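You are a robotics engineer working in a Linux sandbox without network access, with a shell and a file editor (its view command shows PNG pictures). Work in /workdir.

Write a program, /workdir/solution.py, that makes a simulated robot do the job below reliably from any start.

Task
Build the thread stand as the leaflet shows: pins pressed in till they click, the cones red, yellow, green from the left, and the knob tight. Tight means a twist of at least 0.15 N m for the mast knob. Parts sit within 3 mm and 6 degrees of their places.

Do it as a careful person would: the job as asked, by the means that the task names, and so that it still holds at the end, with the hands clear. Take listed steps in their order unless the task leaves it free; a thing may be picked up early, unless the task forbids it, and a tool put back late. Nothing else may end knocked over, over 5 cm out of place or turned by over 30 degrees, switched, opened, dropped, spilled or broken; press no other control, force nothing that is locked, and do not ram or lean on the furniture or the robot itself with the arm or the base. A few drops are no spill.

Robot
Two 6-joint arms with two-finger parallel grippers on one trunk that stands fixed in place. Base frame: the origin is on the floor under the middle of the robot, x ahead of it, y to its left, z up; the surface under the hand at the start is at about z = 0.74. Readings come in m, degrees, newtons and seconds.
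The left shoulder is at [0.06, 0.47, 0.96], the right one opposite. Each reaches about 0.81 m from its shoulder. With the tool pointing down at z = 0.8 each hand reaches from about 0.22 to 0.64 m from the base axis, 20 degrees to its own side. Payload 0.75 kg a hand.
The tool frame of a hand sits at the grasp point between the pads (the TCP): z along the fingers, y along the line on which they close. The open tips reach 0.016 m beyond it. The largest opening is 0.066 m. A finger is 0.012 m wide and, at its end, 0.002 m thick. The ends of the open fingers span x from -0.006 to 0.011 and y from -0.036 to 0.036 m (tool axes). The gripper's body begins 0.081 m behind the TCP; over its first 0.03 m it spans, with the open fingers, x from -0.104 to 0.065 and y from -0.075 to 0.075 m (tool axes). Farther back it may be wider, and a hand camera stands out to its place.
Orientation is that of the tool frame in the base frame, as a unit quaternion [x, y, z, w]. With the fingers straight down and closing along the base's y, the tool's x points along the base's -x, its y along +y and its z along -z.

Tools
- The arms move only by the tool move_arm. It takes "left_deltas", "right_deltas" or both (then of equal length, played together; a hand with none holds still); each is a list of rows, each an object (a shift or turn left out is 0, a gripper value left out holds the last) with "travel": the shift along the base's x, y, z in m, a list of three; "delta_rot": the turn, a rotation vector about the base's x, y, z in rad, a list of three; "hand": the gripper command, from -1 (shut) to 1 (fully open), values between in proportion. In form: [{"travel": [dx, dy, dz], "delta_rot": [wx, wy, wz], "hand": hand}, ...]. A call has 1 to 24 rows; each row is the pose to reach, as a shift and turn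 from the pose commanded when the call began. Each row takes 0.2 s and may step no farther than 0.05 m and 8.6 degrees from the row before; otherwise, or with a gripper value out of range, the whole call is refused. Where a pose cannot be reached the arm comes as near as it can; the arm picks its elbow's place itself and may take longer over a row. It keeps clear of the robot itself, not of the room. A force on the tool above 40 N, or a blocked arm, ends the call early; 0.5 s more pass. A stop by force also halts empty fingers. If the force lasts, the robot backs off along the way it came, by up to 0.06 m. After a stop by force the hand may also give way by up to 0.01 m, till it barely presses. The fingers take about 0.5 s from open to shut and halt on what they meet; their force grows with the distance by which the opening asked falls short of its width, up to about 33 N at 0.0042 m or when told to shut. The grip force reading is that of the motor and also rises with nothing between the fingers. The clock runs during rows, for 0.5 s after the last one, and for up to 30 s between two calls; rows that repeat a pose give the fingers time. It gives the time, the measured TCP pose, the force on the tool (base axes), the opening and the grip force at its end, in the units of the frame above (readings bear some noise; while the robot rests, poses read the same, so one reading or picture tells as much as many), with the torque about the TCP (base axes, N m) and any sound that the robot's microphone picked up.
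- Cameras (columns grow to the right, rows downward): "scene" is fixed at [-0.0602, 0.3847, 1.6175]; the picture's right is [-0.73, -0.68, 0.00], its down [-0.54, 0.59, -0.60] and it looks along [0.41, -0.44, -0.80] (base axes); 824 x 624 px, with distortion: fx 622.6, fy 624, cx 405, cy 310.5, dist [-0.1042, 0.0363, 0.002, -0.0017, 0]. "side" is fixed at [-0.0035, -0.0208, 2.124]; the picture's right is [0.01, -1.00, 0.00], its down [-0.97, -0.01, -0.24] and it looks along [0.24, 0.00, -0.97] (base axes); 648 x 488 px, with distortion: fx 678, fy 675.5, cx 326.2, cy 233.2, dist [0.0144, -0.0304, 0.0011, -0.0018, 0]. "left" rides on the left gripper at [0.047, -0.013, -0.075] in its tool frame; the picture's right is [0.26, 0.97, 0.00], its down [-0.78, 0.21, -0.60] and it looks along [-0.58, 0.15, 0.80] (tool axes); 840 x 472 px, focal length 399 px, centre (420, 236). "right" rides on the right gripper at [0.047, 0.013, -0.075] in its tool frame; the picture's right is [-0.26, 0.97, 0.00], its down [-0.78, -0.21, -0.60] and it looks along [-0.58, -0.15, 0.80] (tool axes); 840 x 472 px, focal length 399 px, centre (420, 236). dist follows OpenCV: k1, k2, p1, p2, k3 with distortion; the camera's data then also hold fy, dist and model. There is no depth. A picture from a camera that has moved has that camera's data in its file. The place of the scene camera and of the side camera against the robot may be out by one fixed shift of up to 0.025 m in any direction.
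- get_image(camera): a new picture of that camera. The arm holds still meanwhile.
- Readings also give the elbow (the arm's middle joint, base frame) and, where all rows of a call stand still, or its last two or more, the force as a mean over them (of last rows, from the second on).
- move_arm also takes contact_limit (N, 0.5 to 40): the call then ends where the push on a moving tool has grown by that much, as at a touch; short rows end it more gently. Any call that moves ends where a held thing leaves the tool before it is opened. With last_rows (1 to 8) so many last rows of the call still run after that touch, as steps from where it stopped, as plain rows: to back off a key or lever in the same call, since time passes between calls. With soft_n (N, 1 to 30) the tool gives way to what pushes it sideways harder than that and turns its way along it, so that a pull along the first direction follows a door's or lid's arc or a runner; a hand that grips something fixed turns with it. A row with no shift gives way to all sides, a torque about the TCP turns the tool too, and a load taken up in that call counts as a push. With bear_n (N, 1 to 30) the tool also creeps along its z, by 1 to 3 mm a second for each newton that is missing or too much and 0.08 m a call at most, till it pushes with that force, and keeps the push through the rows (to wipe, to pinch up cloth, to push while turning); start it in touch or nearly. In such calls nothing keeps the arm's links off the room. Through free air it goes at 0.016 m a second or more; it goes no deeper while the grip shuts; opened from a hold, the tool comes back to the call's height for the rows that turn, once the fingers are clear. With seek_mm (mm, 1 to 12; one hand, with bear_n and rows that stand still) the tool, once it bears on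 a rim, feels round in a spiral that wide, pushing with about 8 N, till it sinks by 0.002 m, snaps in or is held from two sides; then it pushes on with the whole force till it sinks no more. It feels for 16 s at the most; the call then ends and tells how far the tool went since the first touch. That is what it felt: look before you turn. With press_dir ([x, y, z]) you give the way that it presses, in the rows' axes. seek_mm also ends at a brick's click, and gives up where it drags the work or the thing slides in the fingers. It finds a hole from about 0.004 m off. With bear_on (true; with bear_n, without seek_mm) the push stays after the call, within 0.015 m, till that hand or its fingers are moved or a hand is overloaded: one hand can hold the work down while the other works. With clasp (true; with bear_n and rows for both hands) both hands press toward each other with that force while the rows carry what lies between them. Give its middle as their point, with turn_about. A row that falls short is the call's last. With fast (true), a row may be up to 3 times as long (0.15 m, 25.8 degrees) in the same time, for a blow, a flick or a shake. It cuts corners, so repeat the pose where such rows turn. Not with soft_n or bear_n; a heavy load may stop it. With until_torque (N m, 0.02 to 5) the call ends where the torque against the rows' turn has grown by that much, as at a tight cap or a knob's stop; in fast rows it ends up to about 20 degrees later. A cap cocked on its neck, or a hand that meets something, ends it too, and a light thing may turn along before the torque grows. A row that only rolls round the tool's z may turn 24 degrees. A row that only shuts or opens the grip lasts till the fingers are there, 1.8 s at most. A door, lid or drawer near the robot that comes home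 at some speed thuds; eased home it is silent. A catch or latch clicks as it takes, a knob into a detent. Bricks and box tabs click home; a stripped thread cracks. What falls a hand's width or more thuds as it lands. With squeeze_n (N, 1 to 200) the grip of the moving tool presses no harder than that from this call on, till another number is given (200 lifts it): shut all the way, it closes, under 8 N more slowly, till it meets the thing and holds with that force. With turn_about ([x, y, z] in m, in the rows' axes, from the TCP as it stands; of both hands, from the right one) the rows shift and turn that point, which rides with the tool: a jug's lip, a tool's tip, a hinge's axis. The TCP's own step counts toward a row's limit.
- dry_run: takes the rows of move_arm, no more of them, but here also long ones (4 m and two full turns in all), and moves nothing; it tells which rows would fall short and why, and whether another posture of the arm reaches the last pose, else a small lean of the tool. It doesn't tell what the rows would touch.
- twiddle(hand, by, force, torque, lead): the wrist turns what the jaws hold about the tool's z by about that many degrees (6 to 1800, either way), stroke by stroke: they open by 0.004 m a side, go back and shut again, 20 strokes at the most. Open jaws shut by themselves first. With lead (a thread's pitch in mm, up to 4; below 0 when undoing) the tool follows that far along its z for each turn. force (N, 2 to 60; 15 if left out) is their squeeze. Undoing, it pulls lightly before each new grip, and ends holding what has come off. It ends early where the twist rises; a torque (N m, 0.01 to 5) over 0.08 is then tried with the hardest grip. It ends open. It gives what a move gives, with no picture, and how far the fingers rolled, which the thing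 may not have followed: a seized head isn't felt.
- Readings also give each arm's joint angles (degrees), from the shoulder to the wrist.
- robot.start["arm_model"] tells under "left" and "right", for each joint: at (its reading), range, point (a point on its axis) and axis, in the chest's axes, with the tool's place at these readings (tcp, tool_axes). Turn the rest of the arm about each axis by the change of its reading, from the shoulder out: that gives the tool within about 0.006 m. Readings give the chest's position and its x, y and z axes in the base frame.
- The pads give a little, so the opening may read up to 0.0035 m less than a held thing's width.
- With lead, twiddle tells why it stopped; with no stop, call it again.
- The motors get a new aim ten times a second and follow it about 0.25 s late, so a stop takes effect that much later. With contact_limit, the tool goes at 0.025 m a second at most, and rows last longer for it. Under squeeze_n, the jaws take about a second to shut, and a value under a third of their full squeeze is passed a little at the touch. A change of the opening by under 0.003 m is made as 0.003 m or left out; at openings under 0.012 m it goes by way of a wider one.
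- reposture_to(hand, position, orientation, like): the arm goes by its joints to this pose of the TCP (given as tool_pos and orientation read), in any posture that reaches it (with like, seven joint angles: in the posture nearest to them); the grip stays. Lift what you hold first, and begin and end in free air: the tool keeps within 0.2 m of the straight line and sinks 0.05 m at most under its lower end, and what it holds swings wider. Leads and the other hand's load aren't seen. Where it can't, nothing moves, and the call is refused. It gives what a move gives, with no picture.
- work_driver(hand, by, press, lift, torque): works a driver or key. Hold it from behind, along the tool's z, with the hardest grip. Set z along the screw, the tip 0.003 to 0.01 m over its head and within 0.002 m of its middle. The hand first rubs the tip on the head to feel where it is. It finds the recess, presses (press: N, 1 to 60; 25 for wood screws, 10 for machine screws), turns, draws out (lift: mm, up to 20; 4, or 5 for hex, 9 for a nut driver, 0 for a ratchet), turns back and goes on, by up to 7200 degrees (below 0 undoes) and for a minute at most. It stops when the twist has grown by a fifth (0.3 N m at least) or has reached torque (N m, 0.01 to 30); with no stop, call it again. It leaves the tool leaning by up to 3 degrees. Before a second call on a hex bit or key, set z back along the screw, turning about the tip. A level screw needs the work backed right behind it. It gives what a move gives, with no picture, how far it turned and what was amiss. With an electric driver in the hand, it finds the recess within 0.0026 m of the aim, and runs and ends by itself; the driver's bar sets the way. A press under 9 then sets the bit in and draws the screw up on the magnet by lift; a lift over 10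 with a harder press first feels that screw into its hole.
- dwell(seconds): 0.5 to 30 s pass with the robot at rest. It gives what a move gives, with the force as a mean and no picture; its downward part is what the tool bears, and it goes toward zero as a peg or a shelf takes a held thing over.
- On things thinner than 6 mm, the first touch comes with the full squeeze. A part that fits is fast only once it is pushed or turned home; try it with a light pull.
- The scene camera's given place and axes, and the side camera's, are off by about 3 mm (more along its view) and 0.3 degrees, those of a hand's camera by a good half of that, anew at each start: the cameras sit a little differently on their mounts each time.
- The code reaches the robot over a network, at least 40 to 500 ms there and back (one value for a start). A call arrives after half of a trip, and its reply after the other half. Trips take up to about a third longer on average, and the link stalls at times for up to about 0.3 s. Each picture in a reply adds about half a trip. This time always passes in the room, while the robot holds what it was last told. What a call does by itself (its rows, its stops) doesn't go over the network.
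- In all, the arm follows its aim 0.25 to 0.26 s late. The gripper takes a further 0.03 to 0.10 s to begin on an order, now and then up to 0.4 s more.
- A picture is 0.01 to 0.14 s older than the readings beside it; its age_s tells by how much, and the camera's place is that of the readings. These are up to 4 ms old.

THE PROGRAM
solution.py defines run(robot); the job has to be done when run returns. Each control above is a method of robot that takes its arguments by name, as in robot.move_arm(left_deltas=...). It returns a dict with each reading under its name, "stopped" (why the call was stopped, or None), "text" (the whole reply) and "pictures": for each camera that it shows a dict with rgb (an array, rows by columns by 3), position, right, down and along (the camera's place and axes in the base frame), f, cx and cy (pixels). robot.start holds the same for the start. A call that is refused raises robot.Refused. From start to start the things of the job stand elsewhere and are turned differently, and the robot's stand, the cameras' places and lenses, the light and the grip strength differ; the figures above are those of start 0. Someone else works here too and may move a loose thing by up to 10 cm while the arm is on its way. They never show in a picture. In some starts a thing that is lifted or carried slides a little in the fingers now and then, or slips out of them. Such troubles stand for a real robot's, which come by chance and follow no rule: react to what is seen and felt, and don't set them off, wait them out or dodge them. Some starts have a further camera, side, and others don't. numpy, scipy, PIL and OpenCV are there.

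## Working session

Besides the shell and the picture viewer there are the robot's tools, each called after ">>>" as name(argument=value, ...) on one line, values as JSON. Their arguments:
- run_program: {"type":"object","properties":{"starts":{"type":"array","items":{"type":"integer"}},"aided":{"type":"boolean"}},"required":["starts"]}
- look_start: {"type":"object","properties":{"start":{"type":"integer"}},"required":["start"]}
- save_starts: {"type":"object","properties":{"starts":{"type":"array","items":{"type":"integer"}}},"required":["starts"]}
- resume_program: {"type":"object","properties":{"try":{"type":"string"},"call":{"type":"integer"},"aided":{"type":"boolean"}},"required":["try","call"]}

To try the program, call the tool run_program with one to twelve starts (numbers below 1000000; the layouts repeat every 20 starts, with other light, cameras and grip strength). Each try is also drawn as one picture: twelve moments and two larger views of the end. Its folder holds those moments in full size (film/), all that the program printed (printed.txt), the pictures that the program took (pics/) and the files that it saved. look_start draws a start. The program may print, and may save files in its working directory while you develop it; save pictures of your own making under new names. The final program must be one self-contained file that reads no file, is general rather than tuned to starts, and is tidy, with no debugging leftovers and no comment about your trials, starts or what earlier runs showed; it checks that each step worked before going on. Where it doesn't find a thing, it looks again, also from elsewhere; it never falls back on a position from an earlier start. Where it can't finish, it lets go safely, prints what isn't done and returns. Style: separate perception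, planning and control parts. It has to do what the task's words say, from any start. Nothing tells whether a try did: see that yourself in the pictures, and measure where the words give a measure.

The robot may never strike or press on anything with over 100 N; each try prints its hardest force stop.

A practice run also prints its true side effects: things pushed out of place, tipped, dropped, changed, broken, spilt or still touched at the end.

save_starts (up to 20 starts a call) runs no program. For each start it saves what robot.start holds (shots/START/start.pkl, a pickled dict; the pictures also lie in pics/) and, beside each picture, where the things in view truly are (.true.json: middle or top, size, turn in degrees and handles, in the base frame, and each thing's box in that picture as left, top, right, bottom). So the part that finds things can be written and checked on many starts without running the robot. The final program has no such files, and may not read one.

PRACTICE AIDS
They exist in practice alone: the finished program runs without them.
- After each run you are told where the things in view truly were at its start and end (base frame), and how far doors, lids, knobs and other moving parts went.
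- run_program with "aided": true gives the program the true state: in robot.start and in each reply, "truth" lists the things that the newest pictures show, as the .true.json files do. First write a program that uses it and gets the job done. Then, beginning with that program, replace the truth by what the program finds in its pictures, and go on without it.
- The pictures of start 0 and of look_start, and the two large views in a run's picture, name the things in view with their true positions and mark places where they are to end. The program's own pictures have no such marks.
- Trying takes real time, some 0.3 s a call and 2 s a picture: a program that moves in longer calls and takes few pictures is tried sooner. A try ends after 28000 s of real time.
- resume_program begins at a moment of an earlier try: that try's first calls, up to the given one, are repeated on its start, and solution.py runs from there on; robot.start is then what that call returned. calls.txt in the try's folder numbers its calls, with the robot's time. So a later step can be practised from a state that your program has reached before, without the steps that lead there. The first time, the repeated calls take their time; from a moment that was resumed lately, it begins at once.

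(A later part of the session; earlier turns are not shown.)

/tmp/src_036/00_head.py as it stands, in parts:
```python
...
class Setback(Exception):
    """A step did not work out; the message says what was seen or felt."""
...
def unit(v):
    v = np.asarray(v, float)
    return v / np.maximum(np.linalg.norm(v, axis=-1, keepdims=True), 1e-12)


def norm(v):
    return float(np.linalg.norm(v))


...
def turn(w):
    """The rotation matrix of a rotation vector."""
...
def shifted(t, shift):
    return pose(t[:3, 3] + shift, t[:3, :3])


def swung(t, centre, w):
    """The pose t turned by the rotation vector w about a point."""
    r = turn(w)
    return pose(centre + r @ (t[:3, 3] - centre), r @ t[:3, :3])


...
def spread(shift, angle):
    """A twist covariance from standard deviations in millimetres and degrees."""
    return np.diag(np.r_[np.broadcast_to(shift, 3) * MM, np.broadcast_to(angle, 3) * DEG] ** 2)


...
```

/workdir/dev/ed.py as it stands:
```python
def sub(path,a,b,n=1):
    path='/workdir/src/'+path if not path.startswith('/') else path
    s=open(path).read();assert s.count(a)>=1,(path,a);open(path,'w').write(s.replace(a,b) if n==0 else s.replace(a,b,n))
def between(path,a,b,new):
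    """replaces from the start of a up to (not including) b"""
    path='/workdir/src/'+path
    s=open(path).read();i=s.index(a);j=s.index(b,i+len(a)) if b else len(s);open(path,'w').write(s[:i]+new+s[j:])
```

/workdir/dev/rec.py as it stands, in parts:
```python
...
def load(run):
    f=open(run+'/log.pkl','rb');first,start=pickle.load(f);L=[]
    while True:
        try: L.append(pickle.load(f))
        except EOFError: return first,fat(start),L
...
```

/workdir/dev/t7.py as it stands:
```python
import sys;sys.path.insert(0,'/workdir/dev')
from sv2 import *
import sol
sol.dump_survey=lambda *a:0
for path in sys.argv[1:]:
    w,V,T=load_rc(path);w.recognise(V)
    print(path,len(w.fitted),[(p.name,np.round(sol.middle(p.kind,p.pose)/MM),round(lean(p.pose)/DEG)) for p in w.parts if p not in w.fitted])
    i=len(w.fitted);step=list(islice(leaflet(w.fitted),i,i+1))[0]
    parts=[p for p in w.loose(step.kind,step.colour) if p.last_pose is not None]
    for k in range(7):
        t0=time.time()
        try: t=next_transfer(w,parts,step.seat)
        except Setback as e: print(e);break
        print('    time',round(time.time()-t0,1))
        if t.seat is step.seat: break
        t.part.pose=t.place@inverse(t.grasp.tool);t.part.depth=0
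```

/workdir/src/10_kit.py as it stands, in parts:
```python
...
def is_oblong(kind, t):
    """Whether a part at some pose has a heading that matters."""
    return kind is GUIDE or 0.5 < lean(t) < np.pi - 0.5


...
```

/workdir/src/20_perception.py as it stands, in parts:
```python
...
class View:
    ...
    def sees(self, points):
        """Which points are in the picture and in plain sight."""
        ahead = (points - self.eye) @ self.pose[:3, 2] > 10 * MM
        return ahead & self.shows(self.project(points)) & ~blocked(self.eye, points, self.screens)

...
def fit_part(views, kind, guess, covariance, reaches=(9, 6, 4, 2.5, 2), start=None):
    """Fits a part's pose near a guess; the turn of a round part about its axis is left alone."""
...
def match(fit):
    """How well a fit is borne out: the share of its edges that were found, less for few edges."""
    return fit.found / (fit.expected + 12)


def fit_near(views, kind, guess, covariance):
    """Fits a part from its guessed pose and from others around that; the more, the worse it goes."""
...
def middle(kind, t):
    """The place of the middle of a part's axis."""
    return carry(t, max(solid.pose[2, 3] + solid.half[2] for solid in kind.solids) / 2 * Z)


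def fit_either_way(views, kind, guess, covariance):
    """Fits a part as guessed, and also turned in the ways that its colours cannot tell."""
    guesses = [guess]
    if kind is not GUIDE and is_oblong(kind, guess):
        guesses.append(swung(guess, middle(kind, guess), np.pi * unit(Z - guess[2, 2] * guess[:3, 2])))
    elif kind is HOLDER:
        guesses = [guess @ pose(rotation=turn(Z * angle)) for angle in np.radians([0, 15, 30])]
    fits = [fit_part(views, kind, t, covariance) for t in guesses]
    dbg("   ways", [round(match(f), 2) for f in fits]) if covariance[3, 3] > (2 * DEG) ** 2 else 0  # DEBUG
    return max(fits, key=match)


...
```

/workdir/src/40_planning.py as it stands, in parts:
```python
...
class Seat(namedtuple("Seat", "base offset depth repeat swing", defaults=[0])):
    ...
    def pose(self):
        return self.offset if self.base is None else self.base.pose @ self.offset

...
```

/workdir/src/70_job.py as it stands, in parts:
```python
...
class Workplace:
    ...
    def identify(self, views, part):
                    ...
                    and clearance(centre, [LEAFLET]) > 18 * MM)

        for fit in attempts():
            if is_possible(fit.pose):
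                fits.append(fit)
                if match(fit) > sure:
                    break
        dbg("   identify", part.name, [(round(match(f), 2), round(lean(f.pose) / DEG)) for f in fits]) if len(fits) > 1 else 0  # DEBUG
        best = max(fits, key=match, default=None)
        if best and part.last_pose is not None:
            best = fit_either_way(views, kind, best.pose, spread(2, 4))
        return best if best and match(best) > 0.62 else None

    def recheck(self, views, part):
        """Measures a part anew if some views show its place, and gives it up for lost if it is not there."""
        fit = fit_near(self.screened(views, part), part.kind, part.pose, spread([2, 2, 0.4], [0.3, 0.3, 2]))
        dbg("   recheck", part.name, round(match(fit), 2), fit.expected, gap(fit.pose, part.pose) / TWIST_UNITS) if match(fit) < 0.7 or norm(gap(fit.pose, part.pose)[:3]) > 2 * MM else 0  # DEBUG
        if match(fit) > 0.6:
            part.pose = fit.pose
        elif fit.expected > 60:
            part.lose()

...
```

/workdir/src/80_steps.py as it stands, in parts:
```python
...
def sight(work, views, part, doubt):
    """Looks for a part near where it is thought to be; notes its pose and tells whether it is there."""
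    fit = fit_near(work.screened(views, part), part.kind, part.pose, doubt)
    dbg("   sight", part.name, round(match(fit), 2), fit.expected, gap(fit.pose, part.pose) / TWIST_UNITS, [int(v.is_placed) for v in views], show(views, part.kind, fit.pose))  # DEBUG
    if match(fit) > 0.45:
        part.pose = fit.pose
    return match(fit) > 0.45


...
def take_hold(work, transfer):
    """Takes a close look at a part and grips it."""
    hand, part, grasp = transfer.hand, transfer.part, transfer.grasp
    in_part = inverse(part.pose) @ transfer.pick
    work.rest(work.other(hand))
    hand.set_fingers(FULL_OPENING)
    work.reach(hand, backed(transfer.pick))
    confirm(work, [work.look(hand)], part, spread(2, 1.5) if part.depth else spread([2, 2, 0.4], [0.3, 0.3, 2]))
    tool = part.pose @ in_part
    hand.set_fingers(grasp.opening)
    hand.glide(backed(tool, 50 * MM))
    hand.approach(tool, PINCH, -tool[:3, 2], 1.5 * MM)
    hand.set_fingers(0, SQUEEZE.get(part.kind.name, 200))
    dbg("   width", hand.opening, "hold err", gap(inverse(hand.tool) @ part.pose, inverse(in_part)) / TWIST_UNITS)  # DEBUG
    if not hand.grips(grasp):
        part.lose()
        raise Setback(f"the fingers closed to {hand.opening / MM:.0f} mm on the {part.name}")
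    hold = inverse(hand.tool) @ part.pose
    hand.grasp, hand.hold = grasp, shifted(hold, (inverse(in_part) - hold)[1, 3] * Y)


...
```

```bash
cd /workdir; python3 - <<'EOF'
import sys;sys.path.insert(0,'/workdir/dev')
from ed import *
between('20_perception.py','def fit_either_way(','','''def end_for_end(kind, t):
    """The pose of a lying part, turned about its middle."""
    return swung(t, middle(kind, t), np.pi * unit(Z - t[2, 2] * t[:3, 2]))


def fit_resting(views, kind, guess, shift=5):
    """Fits a part that rests on something level, trying the turns that its colours cannot tell."""
    guesses = [guess]
    if kind is not GUIDE and is_oblong(kind, guess):
        guesses.append(end_for_end(kind, guess))
    elif kind is HOLDER:
        guesses = [guess @ pose(rotation=turn(Z * angle)) for angle in np.radians([0, 15, 30])]
    doubt = spread([shift, shift, 0.4], [0.3, 0.3, 6])
    return max((fit_part(views, kind, t, doubt) for t in guesses), key=match)


def fit_leaning(views, kind, guess):
    """Fits a part that may lie any way near a guess, since it can lean on something."""
    centre, random = middle(kind, guess), np.random.default_rng(0)
    views = sorted((view for view in views if view.sees(centre[None])[0]), key=lambda view: norm(view.eye - centre))
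    swing = 12 * DEG if kind in (PIN, MAST, GUIDE) else 45 * DEG
    starts = [shifted(swung(guess, centre, swing * random.normal(size=3)), (3 * random.normal(size=3) + 4 * Z) * MM)
              for _ in range(40)]
    rough = sorted((fit_part(views[:3], kind, t, spread(8, 15), (14, 9, 5, 3)) for t in starts), key=match)
    starts = [fit.pose for fit in rough[-3:]] + [end_for_end(kind, rough[-1].pose)]
    return max((fit_near(views, kind, t, spread(2, 6)) for t in starts), key=match)
''')
between('70_job.py','        best = max(fits, key=match, default=None)','    def recheck','''        return max((fit for fit in fits if match(fit) > 0.62), key=match, default=None)

''')
sub('80_steps.py','''    dbg("   sight", part.name''','''    if part.kind is PIN and is_oblong(PIN, fit.pose):     # from afar its two ends look alike
        other_way = fit_part(views, PIN, end_for_end(PIN, fit.pose), spread(1.5, 0.5))
        fit = other_way if match(other_way) > match(fit) + 0.03 else fit
    dbg("   sight", part.name''')
sub('80_steps.py','''    tool = part.pose @ in_part
''','''    tool = part.pose @ in_part
    if norm(gap(tool, transfer.pick)[3:]) > 20 * DEG:
        raise Setback(f"the {part.name} lies otherwise than it seemed to")
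''')
EOF
(timeout 550 python3 -u dev/t7.py runs/037_start19/rc234.pkl runs/037_start15/rc92.pkl > /tmp/b.txt &) ; timeout 550 python3 -u dev/t7.py runs/037_start21/rc93.pkl 2>&1 | grep -v "^runs\|identify\|ways" | cut -c1-260; sleep 30; grep -v "^runs\|identify" /tmp/b.txt | cut -c1-250
```

```text
   found pin 0.71 [ -49.8  -180.73    5.93] 90.1816623388277 None
  fetch pin right 12.67 4.65 [ 56.15  32.72 102.62  -1.39  42.73 -64.92] [52.26 34.1  99.82 -1.16 44.08 51.59] ('relay', array([ -71., -160.,    6.]), array([1., 0., 0.]))
    time 51.1
  fetch pin right 5.44 5.1 [39.45 54.76 64.62 17.23 83.03 33.21] [  51.28   51.87   70.14   76.36   43.94 -107.28] 
    time 22.4
   found pin 0.85 [-106.13 -324.23   16.47] 74.88712903973918 None
  fetch pin right 2.7 2.46 [45.05 39.36 94.5  -6.37 82.48  6.97] [  42.6    32.8    99.52   51.96   41.34 -101.58] 
    time 5.5
   found pin 0.88 [-101.77 -196.23   27.19] 105.5881848157529 None
  fetch pin right 9.86 4.5 [ 65.07  50.65  68.05  -3.87  77.54 -26.87] [68.91 50.08 67.72 -2.15 62.01  5.62] ('relay', array([-149.5 , -117.24,    6.  ]), array([0.5 , 0.87, 0.  ]))
    time 42.9
  fetch pin left 2.72 2.31 [  46.39   42.79  103.4    81.66   51.19 -140.51] [29.17 37.32 87.91 35.62 78.98 42.11] 
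    time 4.8
```

```bash
cd /workdir; python3 - <<'EOF'
import sys;sys.path.insert(0,'/workdir/dev')
import rec,glob,numpy as np,subprocess
for f in subprocess.getoutput("grep -l 'left the tool' runs/0[23]*/dbg.txt runs/0[23]*/printed.txt").split():
    run=f.rsplit('/',1)[0]
    try: first,start,L=rec.load(run)
    except Exception as e: continue
    for i,(n,nm,a,r) in enumerate(L):
        if 'left the tool' in (r.get('stopped') or ''):
            h='left' if 'left_deltas' in a else 'right'
            print(run,[(c[0],len(c[2].get(h+'_deltas',[])),round(c[3].get('time_s',0),1),c[3].get(h+'_tool_pos'),c[3].get(h+'_width')) for c in L[i-2:i+1]])
EOF
cat > dev/faults.py <<'EOF'
FAULTS={16:{2:(40,15),9:(40,0),10:(40,0),11:(70,60)},
18:{1:(0,0),4:(0,0),7:(0,0),9:(0,0),10:(0,0),11:(0,0)},19:{2:(10,5),5:(10,5),9:(10,5),10:(10,5)},
21:{0:(20,10),9:(20,10),10:(20,10),11:(30,30)},22:{1:(15,3),3:(40,80),9:(50,25)},23:{0:(15,3),8:(30,20),10:(50,30)}}
EOF
```

```text
runs/035_start13 [(542, 2, 821.9, [0.5225, 0.2902, 0.8418], 0.0422), (543, 8, 824.1, [0.5217, 0.2899, 0.8697], 0.0422), (544, 19, 826.6, [0.5036, 0.234, 0.9511], 0.0022)]
runs/035_start14 [(513, 2, 811.3, [0.4123, 0.2772, 0.8396], 0.0629), (514, 2, 813.0, [0.4132, 0.2782, 0.8383], 0.0437), (515, 7, 815.9, [0.4144, 0.2781, 0.8704], 0.0)]
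runs/035_start13 [(542, 2, 821.9, [0.5225, 0.2902, 0.8418], 0.0422), (543, 8, 824.1, [0.5217, 0.2899, 0.8697], 0.0422), (544, 19, 826.6, [0.5036, 0.234, 0.9511], 0.0022)]
runs/035_start14 [(513, 2, 811.3, [0.4123, 0.2772, 0.8396], 0.0629), (514, 2, 813.0, [0.4132, 0.2782, 0.8383], 0.0437), (515, 7, 815.9, [0.4144, 0.2781, 0.8704], 0.0)]
```

>>> run_program(starts=[16,18,19,21,22,23], aided=true)

```text
start 16: the program ran to its end; ended at 3093 s after 1542 calls; force stops 0; side effects: none; picture: runs/038_start16/film.png
truly, at the start (base frame, m): cone holder middle [0.345, -0.17, 0.764], turned -90.0 degrees; serger cone middle [0.385, 0.284, 0.801], turned 106.0 degrees; cone holder middle [0.345, -0.24, 0.764], turned -90.0 degrees; serger cone middle [0.491, 0.325, 0.801], turned 87.0 degrees; cone holder middle [0.345, -0.31, 0.764], turned -90.0 degrees; serger cone middle [0.282, 0.223, 0.801], turned 33.0 degrees; square mast middle [0.43, -0.238, 0.766], turned 0.0 degrees; thread guide middle [0.509, -0.235, 0.763], turned 90.0 degrees; spool pin middle [0.27, -0.17, 0.795], turned -90.0 degrees; spool pin middle [0.27, -0.23, 0.795], turned -90.0 degrees; spool pin middle [0.27, -0.29, 0.795], turned -90.0 degrees; mast knob middle [0.307, 0.351, 0.757], turned -79.0 degrees; stand base middle [0.372, 0.03, 0.772], turned -90.0 degrees; cone stand board middle [0.38, 0.03, 0.751], turned -90.0 degrees; thread stand leaflet middle [0.625, 0.03, 0.883], turned -90.0 degrees
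truly, at the end (base frame, m): cone holder middle [0.352, 0.031, 0.78], turned -23.0 degrees; serger cone middle [0.353, 0.113, 0.817], turned 91.0 degrees; cone holder middle [0.353, 0.115, 0.78], turned -137.0 degrees; serger cone middle [0.351, 0.031, 0.817], turned 42.0 degrees; cone holder middle [0.352, -0.054, 0.78], turned -71.0 degrees; serger cone middle [0.352, -0.054, 0.817], turned -41.0 degrees; square mast middle [0.415, 0.03, 0.868], turned 87.0 degrees; thread guide middle [0.386, 0.028, 0.954], turned -87.0 degrees; spool pin middle [0.352, 0.03, 0.798], turned -86.0 degrees; spool pin middle [0.352, 0.115, 0.798], turned -16.0 degrees; spool pin middle [0.352, -0.055, 0.798], turned 125.0 degrees; mast knob middle [0.415, 0.03, 0.967], turned 93.0 degrees; orange t-shirt middle [0.371, 0.576, 0.777], its own corners (two of the hem, then the upper outer ends) [[0.375, 0.497, 0.746], [0.367, 0.569, 0.746], [0.469, 0.625, 0.746], [0.294, 0.521, 0.746]], the middle of its top edge [0.394, 0.66, 0.75], 20% lying open; dryer basket middle [0.38, 0.573, 0.785], turned 0.0 degrees
Setback: the pin does not go on
Setback: the pin has turned in the fingers
Setback: injected drop
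Setback: injected drop
Setback: injected drop
Setback: injected drop
Setback: the mast does not stand straight
The thread stand is built.

start 18: the program ran to its end; ended at 2185 s after 1276 calls; force stops 0; side effects: none; picture: runs/038_start18/film.png
truly, at the start (base frame, m): cone holder middle [0.375, -0.096, 0.764], turned 155.0 degrees; serger cone middle [0.38, 0.3, 0.801], turned -90.0 degrees; cone holder middle [0.335, -0.205, 0.764], turned 35.0 degrees; serger cone middle [0.41, 0.38, 0.801], turned -150.0 degrees; cone holder middle [0.367, -0.285, 0.764], turned -2.0 degrees; serger cone middle [0.307, 0.265, 0.801], turned 102.0 degrees; square mast middle [0.43, -0.188, 0.766], turned 1.0 degrees; thread guide middle [0.509, -0.185, 0.763], turned 90.0 degrees; spool pin middle [0.27, -0.12, 0.795], turned -90.0 degrees; spool pin middle [0.27, -0.18, 0.795], turned -90.0 degrees; spool pin middle [0.27, -0.24, 0.795], turned -90.0 degrees; mast knob middle [0.304, 0.365, 0.757], turned 167.0 degrees; stand base middle [0.372, 0.08, 0.772], turned -90.0 degrees; cone stand board middle [0.38, 0.08, 0.751], turned -90.0 degrees; thread stand leaflet middle [0.625, 0.08, 0.883], turned -90.0 degrees
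truly, at the end (base frame, m): cone holder middle [0.353, 0.08, 0.78], turned 59.0 degrees; serger cone middle [0.352, 0.166, 0.817], turned -105.0 degrees; cone holder middle [0.352, 0.165, 0.78], turned 2.0 degrees; serger cone middle [0.352, 0.08, 0.817], turned 179.0 degrees; cone holder middle [0.353, -0.005, 0.78], turned 14.0 degrees; serger cone middle [0.352, -0.005, 0.817], turned 43.0 degrees; square mast middle [0.415, 0.08, 0.868], turned 87.0 degrees; thread guide middle [0.386, 0.079, 0.954], turned -88.0 degrees; spool pin middle [0.352, 0.165, 0.798], turned -15.0 degrees; spool pin middle [0.352, -0.005, 0.798], turned -73.0 degrees; spool pin middle [0.352, 0.08, 0.798], turned -153.0 degrees; mast knob middle [0.415, 0.08, 0.967], turned -122.0 degrees; orange t-shirt middle [0.371, 0.626, 0.777], its own corners (two of the hem, then the upper outer ends) [[0.375, 0.547, 0.746], [0.367, 0.619, 0.746], [0.469, 0.675, 0.746], [0.294, 0.571, 0.746]], the middle of its top edge [0.394, 0.71, 0.75], 20% lying open; dryer basket middle [0.38, 0.623, 0.785], turned 0.0 degrees
Setback: injected drop
Setback: injected drop
Setback: injected drop
Setback: injected drop
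Setback: injected drop
Setback: injected drop
The thread stand is built.

start 19: the program ran to its end; ended at 2107 s after 1179 calls; force stops 0; side effects: none; picture: runs/038_start19/film.png
truly, at the start (base frame, m): cone holder middle [0.283, -0.346, 0.764], turned 117.0 degrees; serger cone middle [0.413, 0.213, 0.801], turned -93.0 degrees; cone holder middle [0.328, -0.235, 0.764], turned 22.0 degrees; serger cone middle [0.44, 0.345, 0.801], turned 82.0 degrees; cone holder middle [0.345, -0.31, 0.764], turned -90.0 degrees; serger cone middle [0.278, 0.261, 0.801], turned 34.0 degrees; square mast middle [0.43, -0.238, 0.766], turned 2.0 degrees; thread guide middle [0.509, -0.235, 0.763], turned 90.0 degrees; spool pin middle [0.27, -0.17, 0.795], turned -90.0 degrees; spool pin middle [0.27, -0.23, 0.795], turned -90.0 degrees; spool pin middle [0.27, -0.29, 0.795], turned -90.0 degrees; mast knob middle [0.346, 0.311, 0.757], turned 93.0 degrees; stand base middle [0.372, 0.03, 0.772], turned -90.0 degrees; cone stand board middle [0.38, 0.03, 0.751], turned -90.0 degrees; thread stand leaflet middle [0.627, 0.029, 0.883], turned -90.0 degrees
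truly, at the end (base frame, m): cone holder middle [0.353, -0.054, 0.78], turned -163.0 degrees; serger cone middle [0.353, 0.115, 0.817], turned -93.0 degrees; cone holder middle [0.353, 0.031, 0.78], turned 148.0 degrees; serger cone middle [0.352, 0.032, 0.817], turned 38.0 degrees; cone holder middle [0.353, 0.115, 0.78], turned -105.0 degrees; serger cone middle [0.353, -0.053, 0.817], turned 78.0 degrees; square mast middle [0.415, 0.03, 0.868], turned -1.0 degrees; thread guide middle [0.386, 0.03, 0.954], turned -90.0 degrees; spool pin middle [0.352, 0.115, 0.798], turned -152.0 degrees; spool pin middle [0.352, 0.03, 0.798], turned -134.0 degrees; spool pin middle [0.352, -0.055, 0.798], turned 95.0 degrees; mast knob middle [0.415, 0.03, 0.967], turned 123.0 degrees; orange t-shirt middle [0.371, 0.576, 0.777], its own corners (two of the hem, then the upper outer ends) [[0.375, 0.497, 0.746], [0.367, 0.569, 0.746], [0.469, 0.625, 0.746], [0.294, 0.521, 0.746]], the middle of its top edge [0.394, 0.66, 0.75], 20% lying open; dryer basket middle [0.38, 0.573, 0.785], turned 0.0 degrees
Setback: injected drop
Setback: injected drop
Setback: injected drop
Setback: injected drop
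The thread stand is built.

start 21: the program ran to its end; ended at 936 s after 379 calls; force stops 0; side effects: none; picture: runs/038_start21/film.png
truly, at the start (base frame, m): cone holder middle [0.383, -0.179, 0.764], turned 46.0 degrees; serger cone middle [0.377, 0.23, 0.801], turned 69.0 degrees; cone holder middle [0.345, -0.24, 0.764], turned -90.0 degrees; serger cone middle [0.42, 0.357, 0.801], turned -14.0 degrees; cone holder middle [0.345, -0.31, 0.764], turned -90.0 degrees; serger cone middle [0.264, 0.259, 0.801], turned -84.0 degrees; square mast middle [0.43, -0.238, 0.766], turned 0.0 degrees; thread guide middle [0.509, -0.235, 0.763], turned 90.0 degrees; spool pin middle [0.27, -0.17, 0.795], turned -90.0 degrees; spool pin middle [0.27, -0.23, 0.795], turned -90.0 degrees; spool pin middle [0.27, -0.29, 0.795], turned -90.0 degrees; mast knob middle [0.343, 0.333, 0.757], turned 59.0 degrees; stand base middle [0.372, 0.03, 0.772], turned -90.0 degrees; cone stand board middle [0.38, 0.03, 0.751], turned -90.0 degrees; thread stand leaflet middle [0.625, 0.03, 0.883], turned -90.0 degrees
truly, at the end (base frame, m): cone holder middle [0.383, -0.179, 0.764], turned 46.0 degrees; serger cone middle [0.377, 0.23, 0.801], turned 69.0 degrees; cone holder middle [0.345, -0.24, 0.764], turned -90.0 degrees; serger cone middle [0.42, 0.357, 0.801], turned -14.0 degrees; cone holder middle [0.345, -0.31, 0.764], turned -90.0 degrees; serger cone middle [0.264, 0.259, 0.801], turned -84.0 degrees; square mast middle [0.43, -0.238, 0.766], turned -8.0 degrees; thread guide middle [0.509, -0.235, 0.763], turned 90.0 degrees; spool pin middle [0.245, 0.004, 0.755], turned -150.0 degrees; spool pin middle [0.352, 0.115, 0.798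], turned -153.0 degrees; spool pin middle [0.351, 0.03, 0.798], turned 14.0 degrees; mast knob middle [0.343, 0.333, 0.757], turned 59.0 degrees; orange t-shirt middle [0.371, 0.576, 0.777], its own corners (two of the hem, then the upper outer ends) [[0.375, 0.497, 0.746], [0.367, 0.569, 0.746], [0.469, 0.625, 0.746], [0.294, 0.521, 0.746]], the middle of its top edge [0.394, 0.66, 0.75], 20% lying open; dryer basket middle [0.38, 0.573, 0.785], turned 0.0 degrees
Setback: injected drop
Setback: the pin lies otherwise than it seemed to
Setback: no hand can bring the pin to its place
Setback: no hand can bring the pin to its place
Setback: no hand can bring the pin to its place
Setback: no hand can bring the pin to its place
Setback: no hand can bring the pin to its place
Setback: no hand can bring the pin to its place
Setback: no hand can bring the pin to its place
Not finished, as the pin could not be fitted. Not fitted: red cone, yellow cone, green cone, thread guide, mast, holder, holder, holder, knob, pin.

start 22: the program ran to its end; ended at 1884 s after 951 calls; force stops 0; side effects: none; picture: runs/038_start22/film.png
truly, at the start (base frame, m): cone holder middle [0.382, -0.091, 0.764], turned 100.0 degrees; serger cone middle [0.468, 0.26, 0.801], turned 82.0 degrees; cone holder middle [0.303, -0.29, 0.764], turned 126.0 degrees; serger cone middle [0.485, 0.384, 0.801], turned 158.0 degrees; cone holder middle [0.416, -0.18, 0.764], turned -155.0 degrees; serger cone middle [0.34, 0.3, 0.801], turned -90.0 degrees; square mast middle [0.48, -0.188, 0.766], turned 1.0 degrees; thread guide middle [0.559, -0.185, 0.763], turned 90.0 degrees; spool pin middle [0.32, -0.12, 0.795], turned -90.0 degrees; spool pin middle [0.32, -0.18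, 0.795], turned -90.0 degrees; spool pin middle [0.32, -0.24, 0.795], turned -90.0 degrees; mast knob middle [0.396, 0.372, 0.757], turned 105.0 degrees; stand base middle [0.422, 0.08, 0.772], turned -90.0 degrees; cone stand board middle [0.43, 0.08, 0.751], turned -90.0 degrees; thread stand leaflet middle [0.675, 0.08, 0.883], turned -90.0 degrees
truly, at the end (base frame, m): cone holder middle [0.403, 0.08, 0.78], turned 39.0 degrees; serger cone middle [0.402, 0.165, 0.817], turned 67.0 degrees; cone holder middle [0.403, -0.005, 0.78], turned 12.0 degrees; serger cone middle [0.403, 0.08, 0.817], turned 129.0 degrees; cone holder middle [0.403, 0.165, 0.78], turned -134.0 degrees; serger cone middle [0.402, -0.005, 0.817], turned -46.0 degrees; square mast middle [0.465, 0.08, 0.868], turned 88.0 degrees; thread guide middle [0.398, -0.175, 0.753], turned -90.0 degrees; spool pin middle [0.402, 0.165, 0.798], turned -15.0 degrees; spool pin middle [0.403, -0.005, 0.798], turned -55.0 degrees; spool pin middle [0.403, 0.08, 0.798], turned -16.0 degrees; mast knob middle [0.396, 0.372, 0.757], turned 105.0 degrees; orange t-shirt middle [0.421, 0.626, 0.777], its own corners (two of the hem, then the upper outer ends) [[0.425, 0.547, 0.746], [0.417, 0.619, 0.746], [0.519, 0.675, 0.746], [0.344, 0.571, 0.746]], the middle of its top edge [0.444, 0.71, 0.75], 20% lying open; dryer basket middle [0.43, 0.623, 0.785], turned 0.0 degrees
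Setback: injected drop
Setback: injected drop
Setback: injected drop
Setback: no hand can bring the thread guide to its place
Setback: no hand can bring the thread guide to its place
Setback: no hand can bring the thread guide to its place
Setback: no hand can bring the thread guide to its place
Setback: no hand can bring the thread guide to its place
Setback: no hand can bring the thread guide to its place
Setback: no hand can bring the thread guide to its place
Setback: no hand can bring the thread guide to its place
Not finished, as the thread guide could not be fitted. Not fitted: thread guide, knob.

start 23: the program ran to its end; ended at 1661 s after 608 calls; force stops 0; side effects: cs pin0 is still touched; picture: runs/038_start23/film.png
truly, at the start (base frame, m): cone holder middle [0.345, -0.17, 0.764], turned -90.0 degrees; serger cone middle [0.397, 0.246, 0.801], turned 19.0 degrees; cone holder middle [0.36, -0.229, 0.764], turned -54.0 degrees; serger cone middle [0.45, 0.33, 0.801], turned 109.0 degrees; cone holder middle [0.341, -0.337, 0.764], turned 165.0 degrees; serger cone middle [0.29, 0.25, 0.801], turned -90.0 degrees; square mast middle [0.43, -0.238, 0.766], turned 0.0 degrees; thread guide middle [0.509, -0.235, 0.763], turned 90.0 degrees; spool pin middle [0.27, -0.17, 0.795], turned -90.0 degrees; spool pin middle [0.27, -0.23, 0.795], turned -90.0 degrees; spool pin middle [0.27, -0.29, 0.795], turned -90.0 degrees; mast knob middle [0.305, 0.327, 0.757], turned 95.0 degrees; stand base middle [0.372, 0.03, 0.772], turned -90.0 degrees; cone stand board middle [0.38, 0.03, 0.751], turned -90.0 degrees; thread stand leaflet middle [0.625, 0.032, 0.883], turned -90.0 degrees
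truly, at the end (base frame, m): cone holder middle [0.345, -0.17, 0.764], turned -90.0 degrees; serger cone middle [0.397, 0.246, 0.801], turned 19.0 degrees; cone holder middle [0.36, -0.229, 0.764], turned -54.0 degrees; serger cone middle [0.45, 0.33, 0.801], turned 109.0 degrees; cone holder middle [0.341, -0.337, 0.764], turned 165.0 degrees; serger cone middle [0.376, 0.313, 0.801], turned -75.0 degrees; square mast middle [0.43, -0.238, 0.766], turned -18.0 degrees; thread guide middle [0.509, -0.235, 0.763], turned 90.0 degrees; spool pin middle [0.289, -0.406, 1.106], turned 37.0 degrees; spool pin middle [0.352, 0.115, 0.798], turned -16.0 degrees; spool pin middle [0.351, 0.031, 0.798], turned 1.0 degrees; mast knob middle [0.305, 0.327, 0.757], turned 95.0 degrees; orange t-shirt middle [0.371, 0.576, 0.777], its own corners (two of the hem, then the upper outer ends) [[0.375, 0.497, 0.746], [0.367, 0.569, 0.746], [0.469, 0.625, 0.746], [0.294, 0.521, 0.746]], the middle of its top edge [0.394, 0.66, 0.75], 20% lying open; dryer basket middle [0.38, 0.573, 0.785], turned 0.0 degrees
Setback: injected drop
Setback: the pin is not where it should be
Setback: the fingers closed to 0 mm on the pin
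Setback: the pin is not where it should be
Setback: the pin is not where it should be
Setback: the pin has turned in the fingers
Setback: the pin can be put down nowhere
Setback: the pin can be put down nowhere
Setback: the pin can be put down nowhere
Not finished, as the pin could not be fitted. Not fitted: red cone, yellow cone, green cone, thread guide, mast, holder, holder, holder, knob, pin.
While standing down: the pin can be put down nowhere
```

```bash
cd /workdir; awk '/STEP 3 /{exit} 1' runs/038_start16/dbg.txt | grep -vE "^      (press)" | cut -c1-160 | awk '/does not go on/{c++} {a[NR]=$0} END{for(i=1;i<=NR;i++) if(a[i]~/does not go on/) k=i; for(i=1;i<=k+6;i++) if(i<22||i>k-16||a[i]!~/lower/) print a[i]}'; echo; awk '/STEP 11 /{f=1} f' runs/038_start16/dbg.txt | grep -E "top|SETBACK|stroke [12]|arc" | cut -c1-200; for s in 18 19; do grep -E "   top" runs/038_start$s/dbg.txt; done; grep -h "  top" runs/037*/dbg.txt
```

```text
STEP 0 pin 44 99.9
  fetch pin right 1.33 0.77 [ 64.96  12.99 124.36 -32.22  39.13  89.69] [63.21 56.81 43.7  -0.41 58.66  2.75] 
   sight pin 0.72 55 [-0.44  0.08 -0.14  0.05 -0.06 -0.  ] [1] s001
   width 0.0104 hold err [ 1.14  0.05 -0.08 -0.28 -0.06  0.47]
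   sight pin 0.74 139 [ 0.22  1.35  0.31  0.19 -0.2  -0.  ] [1, 1, 1] s002
    peck [0. 0. 0.] [ 0.77 -0.05 14.42] 1.4
      lower 0.0 [ 0.29  0.66 12.02] 1.1 ([0.353, 0.117, 0.81], 1, -33.0)
      lower 0.0 [ 0.88  2.28 12.35] 2.4 ([0.353, 0.118, 0.81], 2, -33.0)
      lower 1.0 [-0.37  1.84 11.14] 1.6 ([0.352, 0.118, 0.809], 1, -33.0)
      lower 0.0 [-0.37  1.73 11.03] 2.8 ([0.352, 0.118, 0.809], 1, -33.0)
      lower 0.8 [-0.32  1.62 11.02] 0.6 ([0.352, 0.118, 0.809], 1, -33.0)
      lower 1.7 [ 0.08  1.73 11.02] 4.9 ([0.352, 0.118, 0.809], 1, -33.0)
      lower 2.5 [ 0.43  2.31 10.69] 4.1 ([0.353, 0.118, 0.809], 1, -33.0)
      lower 3.3 [ 0.57  2.06 10.68] 4.4 ([0.353, 0.118, 0.808], 1, -33.0)
      lower 6.6 [ 0.04  0.49 10.92] 8.1 ([0.352, 0.117, 0.808], 2, -34.0)
      lower 9.9 [-0.72 -1.13 10.73] 12.0 ([0.352, 0.116, 0.808], 3, -34.0)
      lower 13.1 [-1.18 -2.77 10.55] 16.4 ([0.352, 0.115, 0.808], 4, -35.0)
    peck [-0.44  0.41  0.  ] [-0.46 -0.62 13.04] -2.3
      lower 0.0 [-0.11 -0.04 12.2 ] -1.3 ([0.353, 0.117, 0.81], 6, -35.0)
      lower 0.5 [-0.08  0.32 10.55] -0.6 ([0.353, 0.117, 0.809], 6, -35.0)
      lower 0.0 [-0.19  0.18 10.62] -1.4 ([0.353, 0.117, 0.809], 6, -35.0)
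    peck [ 0.07 -0.85  0.  ] [ 0.02 -0.25 14.24] 3.2
    peck [0.63 0.82 0.  ] [-0.17 -0.58 12.59] 0.0
    peck [-1.18 -0.21  0.  ] [ 0.08  0.09 13.8 ] 1.2
    peck [ 1.13 -0.72  0.  ] [-0.3   0.1  12.67] 0.0
    peck [-0.38  1.42  0.  ] [-0.35  0.15 12.34] 0.2
      lower 1.7 [1.01 1.52 8.71] 7.1 ([0.354, 0.121, 0.808], 7, -41.0)
      lower 2.7 [1.15 1.53 8.62] 8.7 ([0.354, 0.121, 0.808], 7, -41.0)
      lower 5.9 [1.16 1.44 8.61] 13.0 ([0.354, 0.121, 0.808], 7, -41.0)
      lower 9.2 [ 0.03 -0.14  8.25] 15.1 ([0.354, 0.12, 0.808], 9, -41.0)
    peck [-0.73 -1.41  0.  ] [-0.24 -0.22 14.16] 2.6
      lower 0.0 [-0.19 -0.39 12.59] 2.4 ([0.353, 0.117, 0.812], 9, -40.0)
      lower 0.0 [-0.33 -0.56 11.01] 2.8 ([0.353, 0.118, 0.811], 9, -40.0)
      lower 0.0 [-0.07 -0.29  9.19] 2.2 ([0.354, 0.118, 0.809], 9, -40.0)
      lower 0.0 [0.4  0.59 8.94] 2.8 ([0.354, 0.118, 0.809], 9, -40.0)
      lower 0.8 [0.75 0.64 8.39] 6.1 ([0.354, 0.118, 0.808], 9, -40.0)
      lower 1.4 [0.99 1.94 8.39] 6.6 ([0.354, 0.119, 0.808], 9, -40.0)
      lower 2.3 [1.22 2.44 8.43] 8.0 ([0.355, 0.12, 0.808], 9, -40.0)
      lower 3.3 [1.4  2.57 8.4 ] 9.5 ([0.355, 0.12, 0.808], 9, -40.0)
      lower 6.5 [1.51 2.68 8.55] 13.2 ([0.355, 0.12, 0.808], 9, -41.0)
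      lower 9.9 [0.76 1.35 7.89] 16.1 ([0.354, 0.119, 0.808], 10, -41.0)
  SETBACK 212 the pin does not go on
   sight pin 0.76 127 [ 5.59 10.04  3.2   8.4  -4.63  0.01] [1, 1, 1] s003
  SETBACK 223 the pin has turned in the fingers
      lower 0.0 [-1.26 -1.99 10.87] 1.0 ([0.269, -0.171, 0.807], 1, -86.0)
      lower 0.0 [-1.29  0.19  7.17] 1.0 ([0.269, -0.169, 0.803], 1, -86.0)
      lower 0.0 [-0.24  1.12  6.27] 2.2 ([0.27, -0.168, 0.802], 1, -85.0)
      lower 2.6 [0.01 1.03 5.41] 4.1 ([0.27, -0.169, 0.801], 1, -85.0)

  SETBACK 1219 injected drop
   arc 80.0 -55.0 7.2048424172474475
    stroke 1 1.2 [0.26, 0.17, -0.06] [-2.32 -5.2   0.68] ([0.416, 0.032, 0.967], 1, 96.0) ([0.387, 0.03, 0.955], 1, -87.0)
    stroke 2 1.2 [-0.14, -0.13, 0.13] [4.09 1.53 1.31] ([0.412, 0.036, 0.967], 2, 95.0) ([0.383, 0.033, 0.954], 2, -85.0)
   top [-3.19  5.27] 4.9 [-0.32  0.14  8.79] ([0.412, 0.036, 0.967], 2, 95.0) ([0.383, 0.033, 0.954], 2, -85.0)
   top [0.11 0.4 ] 4.2 [-0.22 -0.27  8.98] ([0.415, 0.03, 0.967], 0, 94.0) ([0.386, 0.028, 0.954], 0, -86.0)
   top [-0.07 -0.32] 4.2 [0.22 0.06 9.01] ([0.415, 0.029, 0.967], 0, 94.0) ([0.387, 0.027, 0.954], 0, -86.0)
   top [-0.43  0.09] 3.9 [ 0.06 -0.06  8.82] ([0.415, 0.03, 0.967], 0, 94.0) ([0.386, 0.028, 0.954], 0, -86.0)
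   top [ 0.03 -1.26] 4.0 [0.27 0.12 9.06] ([0.416, 0.029, 0.967], 0, 94.0) ([0.387, 0.027, 0.954], 0, -86.0)
   top [-0.17  0.38] 3.7 [-0.13 -0.05  8.89] ([0.415, 0.03, 0.967], 0, 94.0) ([0.386, 0.028, 0.954], 0, -86.0)
  SETBACK 1464 the mast does not stand straight
   arc 80.0 -55.0 2.273352533434192
    stroke 1 2.3 [0.22, 0.28, -0.05] [ 1.9  -1.68  2.1 ] ([0.417, 0.028, 0.967], 1, 98.0) ([0.388, 0.025, 0.955], 1, -82.0)
    stroke 2 2.3 [-0.42, -0.12, -0.06] [0.72 0.41 2.32] ([0.415, 0.031, 0.968], 0, 94.0) ([0.386, 0.029, 0.955], 0, -86.0)
   top [-0.14  0.49] 3.8 [-0.28 -0.33  9.03] ([0.415, 0.03, 0.968], 0, 94.0) ([0.386, 0.028, 0.956], 0, -86.0)
   top [-0.21 -0.05] 3.8 [-0.22  0.34  8.72] ([0.415, 0.03, 0.967], 0, 94.0) ([0.386, 0.028, 0.954], 0, -86.0)
   top [-0.09 -1.66] 3.9 [-0.09  0.24  9.12] ([0.415, 0.028, 0.967], 1, 94.0) ([0.386, 0.026, 0.954], 1, -86.0)
   top [-0.24  0.08] 3.4 [-0.15 -0.03  8.78] ([0.415, 0.03, 0.967], 0, 93.0) ([0.386, 0.028, 0.954], 0, -87.0)
   top [0.53 0.71] 2.1 [-0.11  0.05  8.85] ([0.416, 0.081, 0.967], 0, -122.0) ([0.387, 0.08, 0.955], 0, -88.0)
   top [ 0.06 -0.16] 2.4 [-0.19  0.4   8.87] ([0.415, 0.08, 0.967], 0, -122.0) ([0.386, 0.079, 0.954], 0, -88.0)
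   top [-0.27 -0.36] -2.5 [-0.09  0.72  8.9 ] ([0.415, 0.03, 0.967], 0, 120.0) ([0.386, 0.031, 0.954], 0, -92.0)
   top [-0.38 -0.01] -0.1 [0.   0.33 8.83] ([0.415, 0.03, 0.967], 0, 123.0) ([0.386, 0.03, 0.954], 0, -90.0)
   top [-5.84  6.98] 3.3 [-0.45  1.24  8.96] ([0.409, 0.088, 0.967], 3, 88.0) ([0.381, 0.086, 0.954], 3, -87.0)
   top [ 0.04 -0.28] 1.5 [-0.12  0.18  8.7 ] ([0.415, 0.08, 0.967], 0, 87.0) ([0.386, 0.079, 0.954], 0, -89.0)
   top [-0.51  0.1 ] -6.7 [-0.59 -0.47  9.09] ([0.414, -0.02, 0.967], 0, 80.0) ([0.386, -0.016, 0.954], 0, -97.0)
   top [0.86 0.49] -2.8 [-0.43 -0.02  9.07] ([0.415, -0.02, 0.967], 0, 83.0) ([0.387, -0.018, 0.954], 0, -93.0)
```

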